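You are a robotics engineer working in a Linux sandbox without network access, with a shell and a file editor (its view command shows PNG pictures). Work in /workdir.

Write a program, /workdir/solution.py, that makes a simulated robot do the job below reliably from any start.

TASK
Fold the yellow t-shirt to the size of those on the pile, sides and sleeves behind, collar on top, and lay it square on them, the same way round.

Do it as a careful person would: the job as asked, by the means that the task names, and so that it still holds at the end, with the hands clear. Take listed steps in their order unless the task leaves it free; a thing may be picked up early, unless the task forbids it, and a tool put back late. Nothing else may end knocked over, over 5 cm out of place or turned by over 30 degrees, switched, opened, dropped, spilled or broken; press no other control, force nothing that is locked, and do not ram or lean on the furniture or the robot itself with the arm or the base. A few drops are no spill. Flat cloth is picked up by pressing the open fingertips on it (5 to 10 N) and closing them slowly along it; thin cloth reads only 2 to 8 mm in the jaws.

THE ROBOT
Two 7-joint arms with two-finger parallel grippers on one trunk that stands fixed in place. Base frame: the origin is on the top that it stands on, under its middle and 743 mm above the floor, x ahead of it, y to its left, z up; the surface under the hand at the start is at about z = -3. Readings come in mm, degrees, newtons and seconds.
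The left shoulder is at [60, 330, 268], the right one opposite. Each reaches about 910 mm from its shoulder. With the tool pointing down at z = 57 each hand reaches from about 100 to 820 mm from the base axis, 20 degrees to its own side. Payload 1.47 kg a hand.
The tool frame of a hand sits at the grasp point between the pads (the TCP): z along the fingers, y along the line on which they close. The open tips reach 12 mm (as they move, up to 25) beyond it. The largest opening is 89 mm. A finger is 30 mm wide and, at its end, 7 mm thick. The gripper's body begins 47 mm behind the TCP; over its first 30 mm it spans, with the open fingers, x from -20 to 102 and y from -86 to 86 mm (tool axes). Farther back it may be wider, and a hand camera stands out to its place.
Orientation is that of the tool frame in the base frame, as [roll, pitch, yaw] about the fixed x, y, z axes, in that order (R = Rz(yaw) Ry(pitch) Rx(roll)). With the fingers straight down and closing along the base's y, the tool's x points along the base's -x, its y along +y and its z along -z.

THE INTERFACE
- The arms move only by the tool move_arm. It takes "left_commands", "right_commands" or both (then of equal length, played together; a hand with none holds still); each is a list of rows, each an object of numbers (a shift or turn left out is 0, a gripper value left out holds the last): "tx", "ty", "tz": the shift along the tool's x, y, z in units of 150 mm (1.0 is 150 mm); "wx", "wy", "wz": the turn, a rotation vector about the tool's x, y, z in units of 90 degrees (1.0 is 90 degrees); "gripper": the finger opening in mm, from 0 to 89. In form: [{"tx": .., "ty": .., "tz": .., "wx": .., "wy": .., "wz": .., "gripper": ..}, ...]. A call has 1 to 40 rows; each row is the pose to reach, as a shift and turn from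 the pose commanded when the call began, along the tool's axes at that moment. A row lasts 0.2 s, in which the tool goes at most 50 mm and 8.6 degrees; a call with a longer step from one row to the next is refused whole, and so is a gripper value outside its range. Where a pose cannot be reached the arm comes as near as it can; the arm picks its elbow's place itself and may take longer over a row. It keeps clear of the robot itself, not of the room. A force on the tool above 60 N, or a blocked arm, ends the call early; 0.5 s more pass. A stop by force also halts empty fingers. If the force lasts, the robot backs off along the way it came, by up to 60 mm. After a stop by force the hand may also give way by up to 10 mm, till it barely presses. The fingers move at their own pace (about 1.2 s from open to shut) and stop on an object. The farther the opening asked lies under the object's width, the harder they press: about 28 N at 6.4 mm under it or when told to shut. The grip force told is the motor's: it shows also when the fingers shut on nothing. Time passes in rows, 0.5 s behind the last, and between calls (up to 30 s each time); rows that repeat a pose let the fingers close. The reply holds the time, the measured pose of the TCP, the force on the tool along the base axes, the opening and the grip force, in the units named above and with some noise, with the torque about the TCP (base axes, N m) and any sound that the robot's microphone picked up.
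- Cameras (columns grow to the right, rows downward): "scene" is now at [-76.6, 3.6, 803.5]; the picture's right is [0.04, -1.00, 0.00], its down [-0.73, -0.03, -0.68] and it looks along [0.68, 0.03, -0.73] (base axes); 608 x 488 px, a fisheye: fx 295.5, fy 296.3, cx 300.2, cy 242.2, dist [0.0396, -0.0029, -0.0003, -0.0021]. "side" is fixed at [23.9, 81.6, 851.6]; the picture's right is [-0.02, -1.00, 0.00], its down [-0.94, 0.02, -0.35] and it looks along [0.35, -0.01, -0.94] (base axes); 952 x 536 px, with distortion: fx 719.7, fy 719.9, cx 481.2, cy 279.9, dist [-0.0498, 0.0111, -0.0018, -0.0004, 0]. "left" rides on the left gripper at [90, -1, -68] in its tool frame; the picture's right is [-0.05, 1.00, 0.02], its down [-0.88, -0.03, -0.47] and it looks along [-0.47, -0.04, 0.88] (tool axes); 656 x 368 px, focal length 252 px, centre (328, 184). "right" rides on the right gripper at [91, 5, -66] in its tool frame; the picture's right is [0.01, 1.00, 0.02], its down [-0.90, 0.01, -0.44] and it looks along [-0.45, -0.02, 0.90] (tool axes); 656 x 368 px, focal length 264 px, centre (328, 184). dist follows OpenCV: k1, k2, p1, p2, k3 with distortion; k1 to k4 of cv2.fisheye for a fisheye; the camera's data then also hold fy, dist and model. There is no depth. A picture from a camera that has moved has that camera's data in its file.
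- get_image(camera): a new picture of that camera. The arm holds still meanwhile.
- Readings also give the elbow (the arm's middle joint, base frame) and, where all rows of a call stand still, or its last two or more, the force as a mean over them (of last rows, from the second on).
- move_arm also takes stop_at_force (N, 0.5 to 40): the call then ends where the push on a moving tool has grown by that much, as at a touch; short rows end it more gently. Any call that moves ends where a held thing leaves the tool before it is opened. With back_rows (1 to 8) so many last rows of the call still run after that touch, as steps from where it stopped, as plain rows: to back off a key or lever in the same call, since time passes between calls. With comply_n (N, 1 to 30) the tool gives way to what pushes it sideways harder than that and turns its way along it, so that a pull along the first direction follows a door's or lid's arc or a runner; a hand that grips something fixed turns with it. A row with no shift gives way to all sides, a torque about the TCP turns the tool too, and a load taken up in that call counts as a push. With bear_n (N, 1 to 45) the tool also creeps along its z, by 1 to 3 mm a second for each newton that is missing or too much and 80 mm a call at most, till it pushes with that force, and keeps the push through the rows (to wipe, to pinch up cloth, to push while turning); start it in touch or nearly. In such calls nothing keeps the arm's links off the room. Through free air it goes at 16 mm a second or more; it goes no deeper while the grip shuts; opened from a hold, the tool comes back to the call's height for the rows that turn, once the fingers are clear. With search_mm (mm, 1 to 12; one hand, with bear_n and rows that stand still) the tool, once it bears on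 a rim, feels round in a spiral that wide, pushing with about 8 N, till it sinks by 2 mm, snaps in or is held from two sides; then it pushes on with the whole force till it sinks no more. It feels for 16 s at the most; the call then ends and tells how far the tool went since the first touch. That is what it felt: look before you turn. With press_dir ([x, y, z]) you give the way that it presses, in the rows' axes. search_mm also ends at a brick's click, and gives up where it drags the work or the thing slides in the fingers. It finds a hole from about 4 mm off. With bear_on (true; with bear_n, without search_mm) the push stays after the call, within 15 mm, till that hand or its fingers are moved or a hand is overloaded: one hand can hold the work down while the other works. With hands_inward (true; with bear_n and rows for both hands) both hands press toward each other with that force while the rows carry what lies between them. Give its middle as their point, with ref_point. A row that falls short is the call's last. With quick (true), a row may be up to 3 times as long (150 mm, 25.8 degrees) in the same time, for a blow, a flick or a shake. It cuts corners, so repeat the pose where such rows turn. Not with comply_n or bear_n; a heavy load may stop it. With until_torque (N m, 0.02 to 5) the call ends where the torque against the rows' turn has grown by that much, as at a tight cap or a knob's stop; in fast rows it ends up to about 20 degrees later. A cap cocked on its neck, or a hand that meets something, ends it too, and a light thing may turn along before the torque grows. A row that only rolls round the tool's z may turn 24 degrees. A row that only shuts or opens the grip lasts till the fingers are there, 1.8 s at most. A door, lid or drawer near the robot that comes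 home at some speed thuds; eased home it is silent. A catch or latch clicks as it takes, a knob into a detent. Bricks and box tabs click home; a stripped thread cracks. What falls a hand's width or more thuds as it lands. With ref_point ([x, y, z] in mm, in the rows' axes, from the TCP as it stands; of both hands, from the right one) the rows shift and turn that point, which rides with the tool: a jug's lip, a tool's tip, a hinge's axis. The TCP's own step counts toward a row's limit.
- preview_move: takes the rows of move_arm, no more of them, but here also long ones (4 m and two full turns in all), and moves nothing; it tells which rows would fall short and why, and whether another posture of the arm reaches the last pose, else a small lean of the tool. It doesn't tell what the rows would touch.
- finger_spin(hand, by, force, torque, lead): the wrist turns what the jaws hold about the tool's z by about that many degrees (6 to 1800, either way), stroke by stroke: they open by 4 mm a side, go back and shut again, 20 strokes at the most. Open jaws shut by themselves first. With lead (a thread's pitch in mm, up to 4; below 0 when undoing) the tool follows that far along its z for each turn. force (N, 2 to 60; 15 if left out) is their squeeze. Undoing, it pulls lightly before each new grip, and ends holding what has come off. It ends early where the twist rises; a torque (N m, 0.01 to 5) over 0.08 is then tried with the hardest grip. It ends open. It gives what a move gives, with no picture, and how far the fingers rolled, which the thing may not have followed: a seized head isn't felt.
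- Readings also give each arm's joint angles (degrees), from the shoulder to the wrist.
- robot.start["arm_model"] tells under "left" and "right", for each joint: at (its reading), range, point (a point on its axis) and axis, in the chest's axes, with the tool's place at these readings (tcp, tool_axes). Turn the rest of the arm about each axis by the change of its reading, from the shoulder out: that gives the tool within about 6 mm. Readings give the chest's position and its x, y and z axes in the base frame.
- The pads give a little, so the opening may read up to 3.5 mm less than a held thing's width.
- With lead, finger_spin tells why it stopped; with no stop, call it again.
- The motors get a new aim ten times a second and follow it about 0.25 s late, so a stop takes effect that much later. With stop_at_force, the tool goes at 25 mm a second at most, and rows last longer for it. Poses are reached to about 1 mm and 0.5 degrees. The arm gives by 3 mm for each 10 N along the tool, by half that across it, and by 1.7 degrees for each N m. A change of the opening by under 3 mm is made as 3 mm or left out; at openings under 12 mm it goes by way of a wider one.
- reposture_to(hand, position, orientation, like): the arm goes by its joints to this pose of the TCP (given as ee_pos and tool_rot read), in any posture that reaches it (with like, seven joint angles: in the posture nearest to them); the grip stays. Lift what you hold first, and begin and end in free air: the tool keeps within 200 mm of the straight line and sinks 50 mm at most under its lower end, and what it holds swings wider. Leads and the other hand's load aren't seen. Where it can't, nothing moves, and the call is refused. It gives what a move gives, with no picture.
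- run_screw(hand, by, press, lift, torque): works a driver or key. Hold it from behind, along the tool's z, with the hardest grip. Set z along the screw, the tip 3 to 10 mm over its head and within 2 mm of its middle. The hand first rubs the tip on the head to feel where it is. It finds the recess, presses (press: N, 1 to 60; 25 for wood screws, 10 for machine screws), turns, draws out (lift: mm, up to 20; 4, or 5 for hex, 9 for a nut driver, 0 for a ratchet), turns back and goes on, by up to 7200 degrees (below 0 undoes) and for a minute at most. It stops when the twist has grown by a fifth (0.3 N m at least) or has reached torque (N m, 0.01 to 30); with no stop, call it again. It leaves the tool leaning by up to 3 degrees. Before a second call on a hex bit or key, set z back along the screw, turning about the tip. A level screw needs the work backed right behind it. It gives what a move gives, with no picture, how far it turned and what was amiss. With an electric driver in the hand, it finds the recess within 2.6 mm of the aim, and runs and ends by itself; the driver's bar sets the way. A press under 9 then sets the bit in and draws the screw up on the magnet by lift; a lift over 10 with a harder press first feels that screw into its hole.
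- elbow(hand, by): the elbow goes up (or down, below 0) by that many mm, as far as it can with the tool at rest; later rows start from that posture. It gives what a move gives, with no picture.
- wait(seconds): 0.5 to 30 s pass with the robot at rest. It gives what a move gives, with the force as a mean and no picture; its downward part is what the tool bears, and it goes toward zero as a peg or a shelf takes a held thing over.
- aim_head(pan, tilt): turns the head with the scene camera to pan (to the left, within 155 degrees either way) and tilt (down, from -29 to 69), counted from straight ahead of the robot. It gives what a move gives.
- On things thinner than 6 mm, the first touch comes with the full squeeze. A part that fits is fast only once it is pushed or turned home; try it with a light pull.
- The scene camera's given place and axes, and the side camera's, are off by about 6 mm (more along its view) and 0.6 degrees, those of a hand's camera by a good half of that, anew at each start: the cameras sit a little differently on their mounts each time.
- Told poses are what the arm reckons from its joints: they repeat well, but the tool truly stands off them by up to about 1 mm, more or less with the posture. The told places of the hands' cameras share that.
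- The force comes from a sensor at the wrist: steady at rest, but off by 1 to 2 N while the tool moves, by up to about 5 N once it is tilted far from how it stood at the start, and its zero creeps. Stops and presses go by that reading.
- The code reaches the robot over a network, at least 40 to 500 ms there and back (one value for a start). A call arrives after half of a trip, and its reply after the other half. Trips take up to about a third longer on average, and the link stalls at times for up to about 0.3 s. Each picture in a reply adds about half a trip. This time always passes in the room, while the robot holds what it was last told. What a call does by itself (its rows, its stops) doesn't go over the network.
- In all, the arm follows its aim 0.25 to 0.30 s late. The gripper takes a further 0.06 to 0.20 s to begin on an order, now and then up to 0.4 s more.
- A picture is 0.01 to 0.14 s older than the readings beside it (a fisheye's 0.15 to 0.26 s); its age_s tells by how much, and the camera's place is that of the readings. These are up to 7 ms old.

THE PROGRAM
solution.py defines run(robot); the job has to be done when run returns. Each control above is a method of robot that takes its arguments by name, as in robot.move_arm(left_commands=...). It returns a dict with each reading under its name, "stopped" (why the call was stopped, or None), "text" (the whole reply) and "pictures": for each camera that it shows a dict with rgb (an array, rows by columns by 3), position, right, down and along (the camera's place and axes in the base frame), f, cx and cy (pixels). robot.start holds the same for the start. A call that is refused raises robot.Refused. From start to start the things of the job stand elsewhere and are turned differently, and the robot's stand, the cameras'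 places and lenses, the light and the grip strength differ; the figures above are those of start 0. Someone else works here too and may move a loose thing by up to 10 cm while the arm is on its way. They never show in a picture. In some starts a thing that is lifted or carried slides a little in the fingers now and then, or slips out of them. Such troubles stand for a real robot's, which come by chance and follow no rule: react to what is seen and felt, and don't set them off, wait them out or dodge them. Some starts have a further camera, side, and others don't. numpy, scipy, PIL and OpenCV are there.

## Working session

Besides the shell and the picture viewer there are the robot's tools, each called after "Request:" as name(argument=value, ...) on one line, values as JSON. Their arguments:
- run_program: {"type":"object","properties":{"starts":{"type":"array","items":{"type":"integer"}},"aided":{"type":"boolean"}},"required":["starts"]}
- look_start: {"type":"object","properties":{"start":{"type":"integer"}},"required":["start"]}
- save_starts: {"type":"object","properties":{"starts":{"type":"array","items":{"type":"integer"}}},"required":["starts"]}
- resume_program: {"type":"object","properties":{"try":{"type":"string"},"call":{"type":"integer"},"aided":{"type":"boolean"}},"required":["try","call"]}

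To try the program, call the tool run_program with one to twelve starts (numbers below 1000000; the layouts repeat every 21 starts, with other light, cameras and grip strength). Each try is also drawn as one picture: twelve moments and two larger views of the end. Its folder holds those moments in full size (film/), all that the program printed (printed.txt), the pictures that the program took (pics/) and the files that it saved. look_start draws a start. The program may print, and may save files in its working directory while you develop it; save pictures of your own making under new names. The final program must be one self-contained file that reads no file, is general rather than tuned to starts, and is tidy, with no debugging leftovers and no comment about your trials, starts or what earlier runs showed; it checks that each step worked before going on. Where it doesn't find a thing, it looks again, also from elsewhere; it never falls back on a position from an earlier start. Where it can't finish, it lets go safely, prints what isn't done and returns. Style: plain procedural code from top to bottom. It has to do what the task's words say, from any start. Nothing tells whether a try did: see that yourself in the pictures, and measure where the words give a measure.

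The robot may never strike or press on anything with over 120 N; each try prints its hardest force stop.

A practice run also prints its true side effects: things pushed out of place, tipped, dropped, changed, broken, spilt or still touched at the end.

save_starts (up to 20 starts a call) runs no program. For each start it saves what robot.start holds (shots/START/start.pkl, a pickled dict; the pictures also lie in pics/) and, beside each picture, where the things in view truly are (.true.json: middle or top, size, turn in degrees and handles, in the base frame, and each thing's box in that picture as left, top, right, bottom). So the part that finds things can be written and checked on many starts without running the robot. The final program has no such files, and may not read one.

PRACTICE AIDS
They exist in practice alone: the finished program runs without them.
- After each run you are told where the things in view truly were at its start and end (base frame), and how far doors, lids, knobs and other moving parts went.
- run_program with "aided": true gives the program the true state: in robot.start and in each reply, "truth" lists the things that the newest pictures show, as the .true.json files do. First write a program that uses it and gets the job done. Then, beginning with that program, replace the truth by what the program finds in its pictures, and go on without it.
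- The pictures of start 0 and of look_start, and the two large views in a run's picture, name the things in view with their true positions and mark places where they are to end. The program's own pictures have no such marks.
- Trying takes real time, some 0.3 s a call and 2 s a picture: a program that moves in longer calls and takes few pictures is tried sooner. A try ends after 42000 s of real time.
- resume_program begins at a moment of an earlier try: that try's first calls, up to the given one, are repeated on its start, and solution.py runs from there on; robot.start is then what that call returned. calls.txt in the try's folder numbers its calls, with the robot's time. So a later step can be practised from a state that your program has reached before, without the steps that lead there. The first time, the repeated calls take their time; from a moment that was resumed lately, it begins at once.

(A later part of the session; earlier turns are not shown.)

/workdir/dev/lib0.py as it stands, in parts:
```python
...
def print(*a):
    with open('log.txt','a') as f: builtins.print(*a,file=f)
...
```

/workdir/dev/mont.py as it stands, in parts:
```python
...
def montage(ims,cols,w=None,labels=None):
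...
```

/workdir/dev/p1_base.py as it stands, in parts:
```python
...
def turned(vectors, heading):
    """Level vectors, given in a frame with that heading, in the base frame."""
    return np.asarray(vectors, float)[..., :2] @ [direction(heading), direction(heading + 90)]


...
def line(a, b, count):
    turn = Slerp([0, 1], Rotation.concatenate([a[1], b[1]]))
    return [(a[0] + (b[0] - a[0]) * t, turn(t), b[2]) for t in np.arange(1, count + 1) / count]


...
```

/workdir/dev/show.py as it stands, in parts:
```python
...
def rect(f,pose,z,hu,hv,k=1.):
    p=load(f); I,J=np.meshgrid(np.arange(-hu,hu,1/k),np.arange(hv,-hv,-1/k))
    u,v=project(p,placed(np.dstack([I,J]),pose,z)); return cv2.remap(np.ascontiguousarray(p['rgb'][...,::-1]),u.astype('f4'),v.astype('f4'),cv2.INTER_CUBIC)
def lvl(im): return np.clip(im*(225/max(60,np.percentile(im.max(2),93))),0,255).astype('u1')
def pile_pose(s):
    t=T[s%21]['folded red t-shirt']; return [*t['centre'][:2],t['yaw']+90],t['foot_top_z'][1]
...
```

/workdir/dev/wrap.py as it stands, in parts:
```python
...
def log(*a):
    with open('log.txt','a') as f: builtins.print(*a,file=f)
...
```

View /workdir/dev/m1.png

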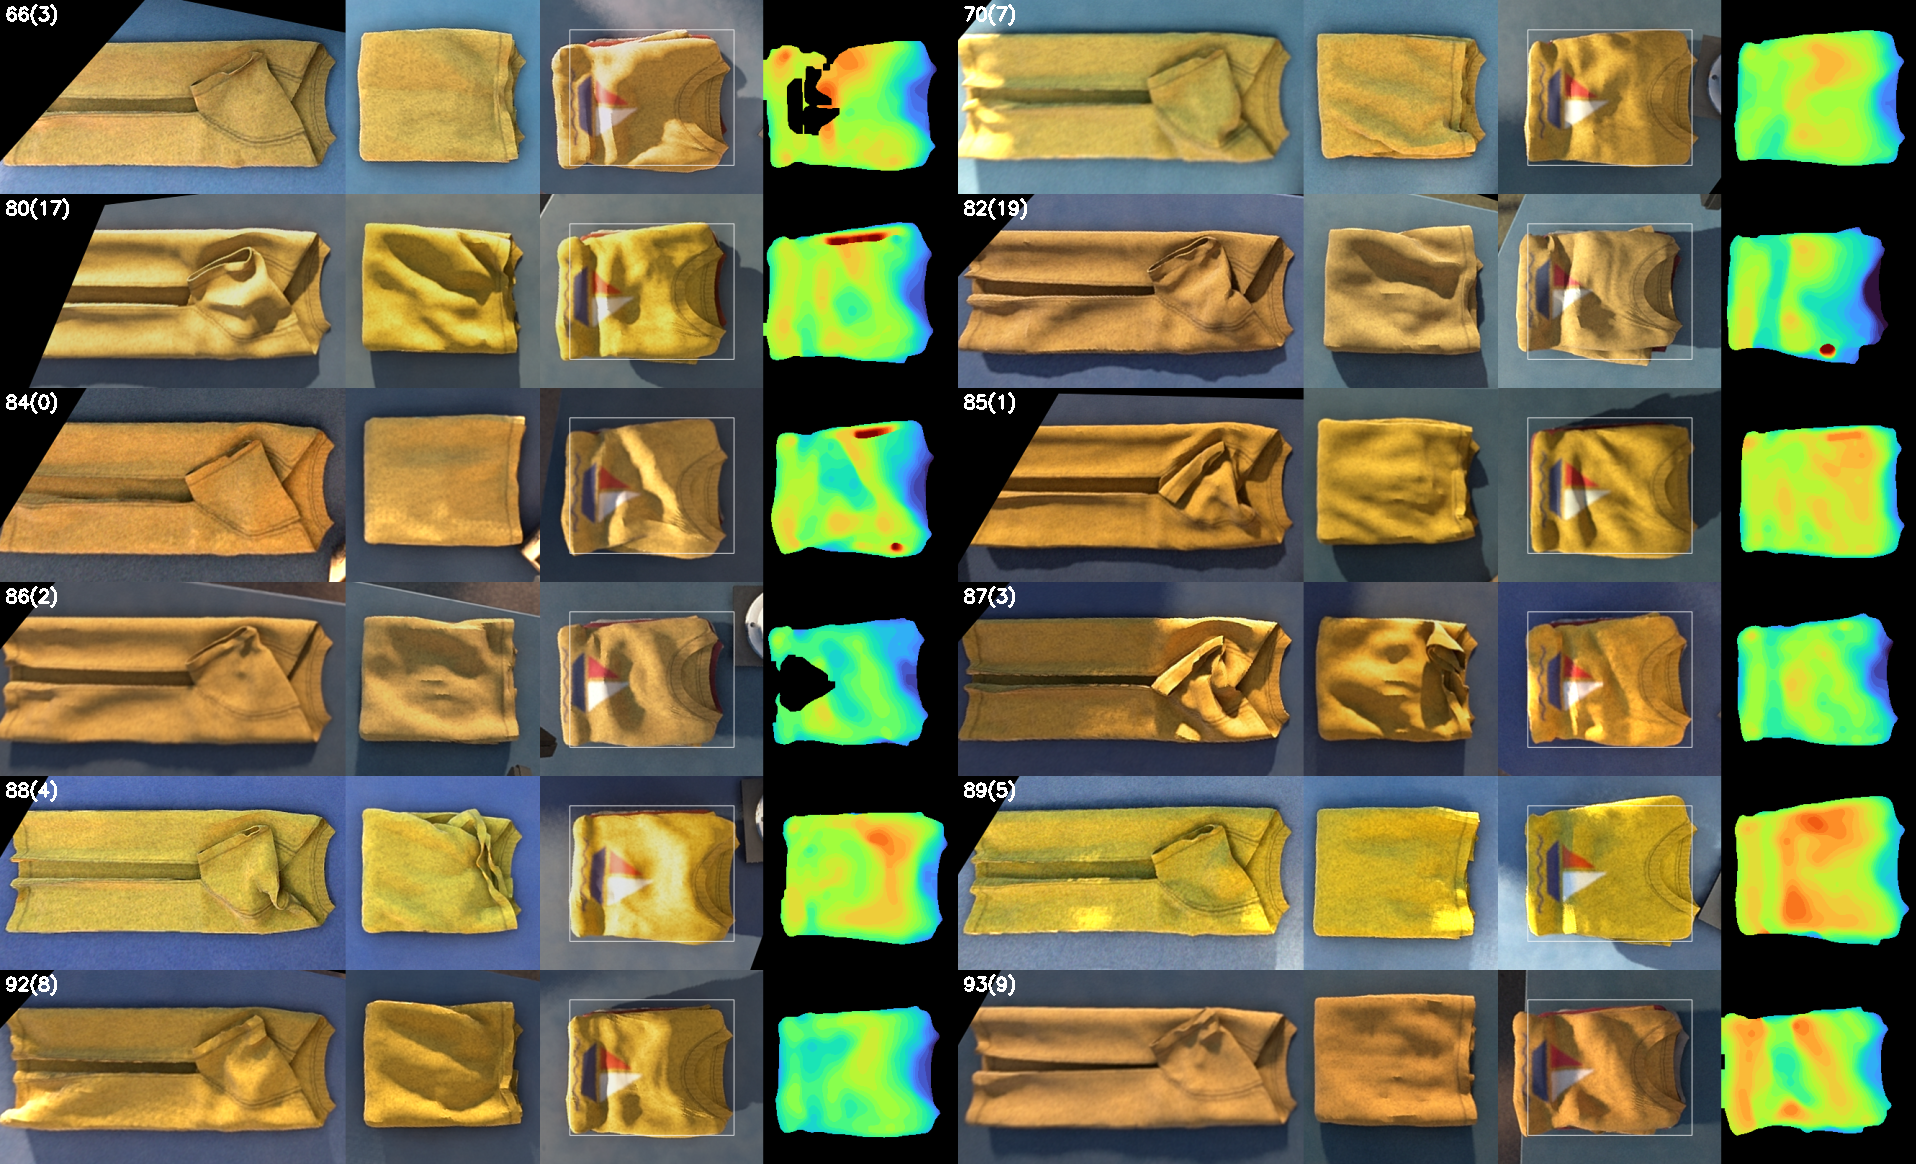

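```bash
cd /workdir/dev; grep -E "STOP" ../runs/011_start65/log.txt | grep -v feel_h | cut -c1-330; python3 -c "
from show import *
for d in sorted(glob.glob('/workdir/runs/01[67]*')):
    s=int(d.split('start')[1]); L=open(d+'/log.txt').read(); p,z=pile_pose(s)
    ms=[eval(m) for m in re.findall(r'measure_pile in \w+ (\{.*\})',L)]
    print(s,[(np.round(turned(np.subtract(m['pose'][:2],p[:2]),-p[2])[:2]).astype(int).tolist(),round((m['pose'][2]-p[2]+180)%360-180,1),np.round(m['size']).astype(int).tolist()) for m in ms],round(ms[0]['top']-z), int(re.findall(r'shirt \[.* (\d+)\n',L)[-1])-round(z))
"; grep -E "go_side" ../runs/017_start80/log.txt | cut -c1-130; grep -E "go_side" ../runs/017_start89/log.txt | cut -c1-130
```

```text
88 look_down t=161(976) l 321 338 305.0 F0 0 -0.1 w88.8 e-157 STOP stopped in row 7 (left hand): the arm was blocked (upper arm on something outside); the commanded pose is now the measured one
92 look_down t=166(1017) l 324 342 299.3 F-0 0 0.0 w88.8 e-157 STOP stopped in row 2 (left hand): the arm was blocked (upper arm on something outside); the commanded pose is now the measured one
66 [([-1, -2], 1.9, [223, 178]), ([2, -2], 2.0, [224, 178])] 0 37
70 [([2, -2], 0.3, [222, 176]), ([2, 0], 0.3, [221, 176])] 0 39
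74 [([0, 0], 0.6, [225, 179]), ([1, -1], 0.7, [226, 179])] 1 35
75 [([-1, -2], 1.4, [219, 175]), ([0, -1], 1.4, [219, 175])] 0 39
76 [([3, 1], 1.3, [222, 178]), ([2, 1], 1.3, [222, 178])] 0 33
77 [([4, -1], 1.2, [222, 177]), ([2, -1], 1.2, [222, 176])] 1 38
78 [([3, 2], 1.4, [218, 173]), ([0, 0], 1.4, [217, 173])] 0 40
79 [([2, 1], 0.9, [220, 176]), ([1, -1], 0.9, [221, 176])] 0 39
80 [([1, 1], 1.1, [222, 177]), ([0, -1], 1.1, [222, 177])] 1 40
81 [([0, -3], 0.6, [227, 182]), ([1, -2], 0.5, [227, 182])] 0 37
82 [([-5, 1], 0.5, [219, 174]), ([-2, -1], 0.5, [219, 174])] -2 34
83 [([-1, -1], 0.7, [216, 174]), ([1, -1], 0.8, [217, 174])] 1 34
66 [([0, -2], 2.0, [225, 179]), ([2, -3], 2.0, [225, 180])] -3 40
70 [([2, -2], 0.4, [222, 177]), ([2, 0], 0.3, [222, 176])] 0 34
80 [([1, 1], 1.1, [222, 177]), ([0, -1], 1.1, [222, 177])] 1 35
82 [([-5, 1], 0.5, [219, 174]), ([-2, -1], 0.5, [219, 174])] -2 42
84 [([0, -5], 0.8, [220, 176]), ([0, -1], 0.7, [218, 175])] 0 39
85 [([6, -1], 1.4, [225, 180]), ([4, 0], 1.4, [224, 180])] 1 34
86 [([-3, 0], 0.7, [217, 173]), ([0, -2], 0.8, [219, 174])] 0 36
87 [([2, 0], 1.4, [222, 178]), ([0, -2], 1.3, [223, 178])] 0 35
88 [([1, 1], 0.9, [222, 179]), ([1, 1], 1.0, [222, 179])] 0 38
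89 [([2, 2], 0.8, [226, 181]), ([3, -1], 0.8, [227, 182])] -1 34
92 [([0, -2], 0.6, [220, 176]), ([2, -2], 0.6, [220, 176])] 0 36
93 [([4, -5], 0.2, [222, 176]), ([2, -2], 0.3, [221, 176])] 2 40
78 go_side_by_side t=176(917) l 541 -92 246.9 F0 0 0.3 w7.6 e254 | r 400 -68 245.5 F-0 -0 -0.4 w7.2 e0 
79 go_side_by_side t=182(1045) l 272 427 282.9 F0 0 -0.1 w7.2 e-109 | r 354 307 278.1 F0 0 -0.2 w6.0 e193 
80 go_side_by_side t=185(1091) l 237 402 238.1 F0 -0 0.6 w7.2 e-111 | r 321 283 237.6 F0 0 0.0 w6.0 e205 
81 go_side_by_side t=188(1163) l 330 469 173.8 F0 0 0.5 w7.2 e-94 | r 415 351 172.2 F-0 0 0.1 w5.2 e213 
82 go_side_by_side t=191(1229) l 383 508 77.5 F0 -1 1.7 w7.2 e61 | r 470 391 76.2 F-1 -0 1.6 w5.2 e220 
78 go_side_by_side t=161(865) l 537 -72 244.9 F-0 0 0.1 w7.1 e244 | r 387 -77 244.2 F-0 -1 -0.4 w6.7 e-34 
79 go_side_by_side t=167(975) l 201 424 277.7 F1 1 -0.1 w6.7 e-105 | r 269 290 274.8 F-0 -2 -0.8 w6.1 e196 
80 go_side_by_side t=169(1013) l 167 408 231.5 F0 1 0.2 w6.7 e-59 | r 234 273 230.4 F-0 -1 -0.5 w5.2 e215 
81 go_side_by_side t=172(1076) l 269 459 171.3 F1 0 0.0 w6.7 e-61 | r 336 325 169.0 F-0 -2 -0.4 w5.2 e210 
82 go_side_by_side t=175(1148) l 331 490 77.2 F-0 -0 0.7 w6.7 e23 | r 399 357 76.3 F-1 -2 0.7 w5.2 e215 
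```

```bash
cd /workdir/dev; python3 -c "
from show import *
ims=[];lab=[]
for d in sorted(glob.glob('/workdir/runs/009*')+glob.glob('/workdir/runs/010*')):
    s=int(d.split('start')[1]); f=sorted(glob.glob(d+'/pics/*scene.png'))[1]
    im=lvl(rect(f,[-100,100,90],0,600,200,.25))
    for x in (0,-100,-200): cv2.line(im,(140,int((x+300)*.25)),(160,int((x+300)*.25)),(255,0,255),1)
    ims.append(im); lab.append(str(s%21))
cv2.imwrite('m2.png',montage(ims,6,None,lab))"
```

```text
(no output)
```

View /workdir/dev/m2.png

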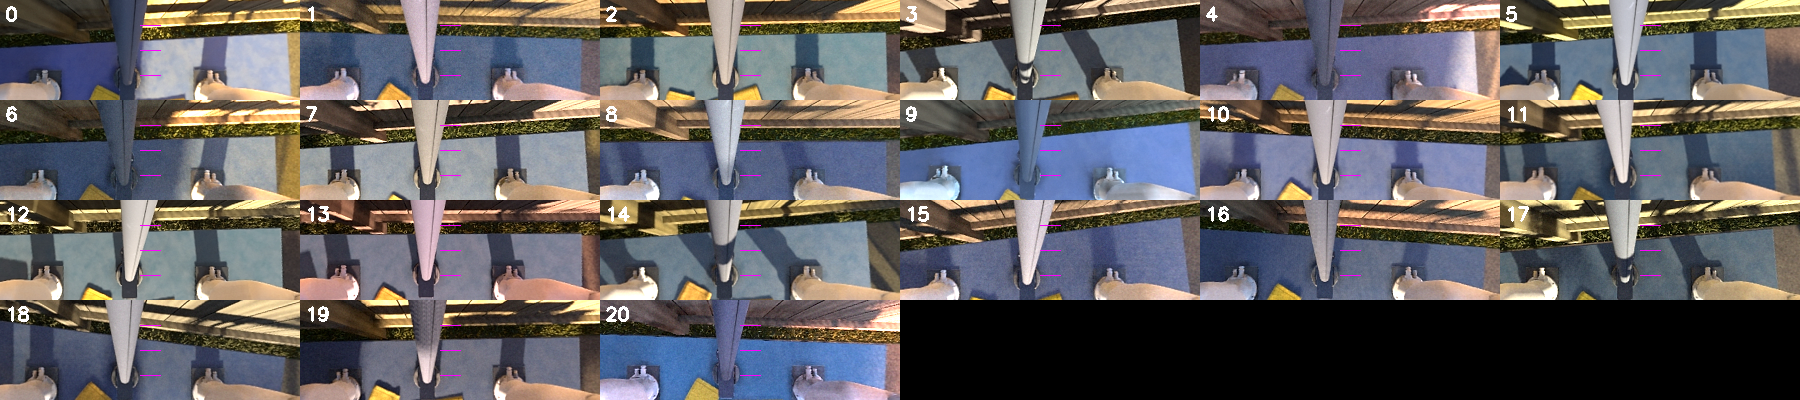

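```bash
cd /workdir/dev; cat > elb.py <<'E'
import glob,re,sys
M={}
for d in sorted(sum([glob.glob(f'/workdir/runs/{a}*') for a in sys.argv[1:]],[])):
    s=int(d.split('start')[1])%21
    for l in open(d+'/log.txt'):
        m=re.match(r'\d+ (\w+) t=',l)
        if m:
            for h,e in re.findall(r' ([lr]) -?\d.*? e(-?\d+)',l): k=(h,m.group(1)); M.setdefault(k,{}); M[k][s]=min(M[k].get(s,999),int(e))
for k,v in sorted(M.items()):
    w=sorted((e,s) for s,e in v.items() if e<-35)
    if w: print(k,' '.join('%d(%d)'%x for x in w))
E
python3 elb.py 016 017
```

```text
('l', 'feel_height') -50(7)
('l', 'go_side_by_side') -111(3) -111(17) -105(5) -70(19) -36(7)
('l', 'transfer') -40(3)
('r', 'go_side_by_side') -89(18) -53(7) -52(1) -51(20) -48(4) -48(14) -45(16) -38(2)
('r', 'release') -55(18)
('r', 'sight') -60(18) -59(5) -55(7) -52(16) -51(14) -51(15) -50(2) -49(1) -48(4) -47(13) -46(11) -44(3) -43(20) -42(19) -39(8)
```

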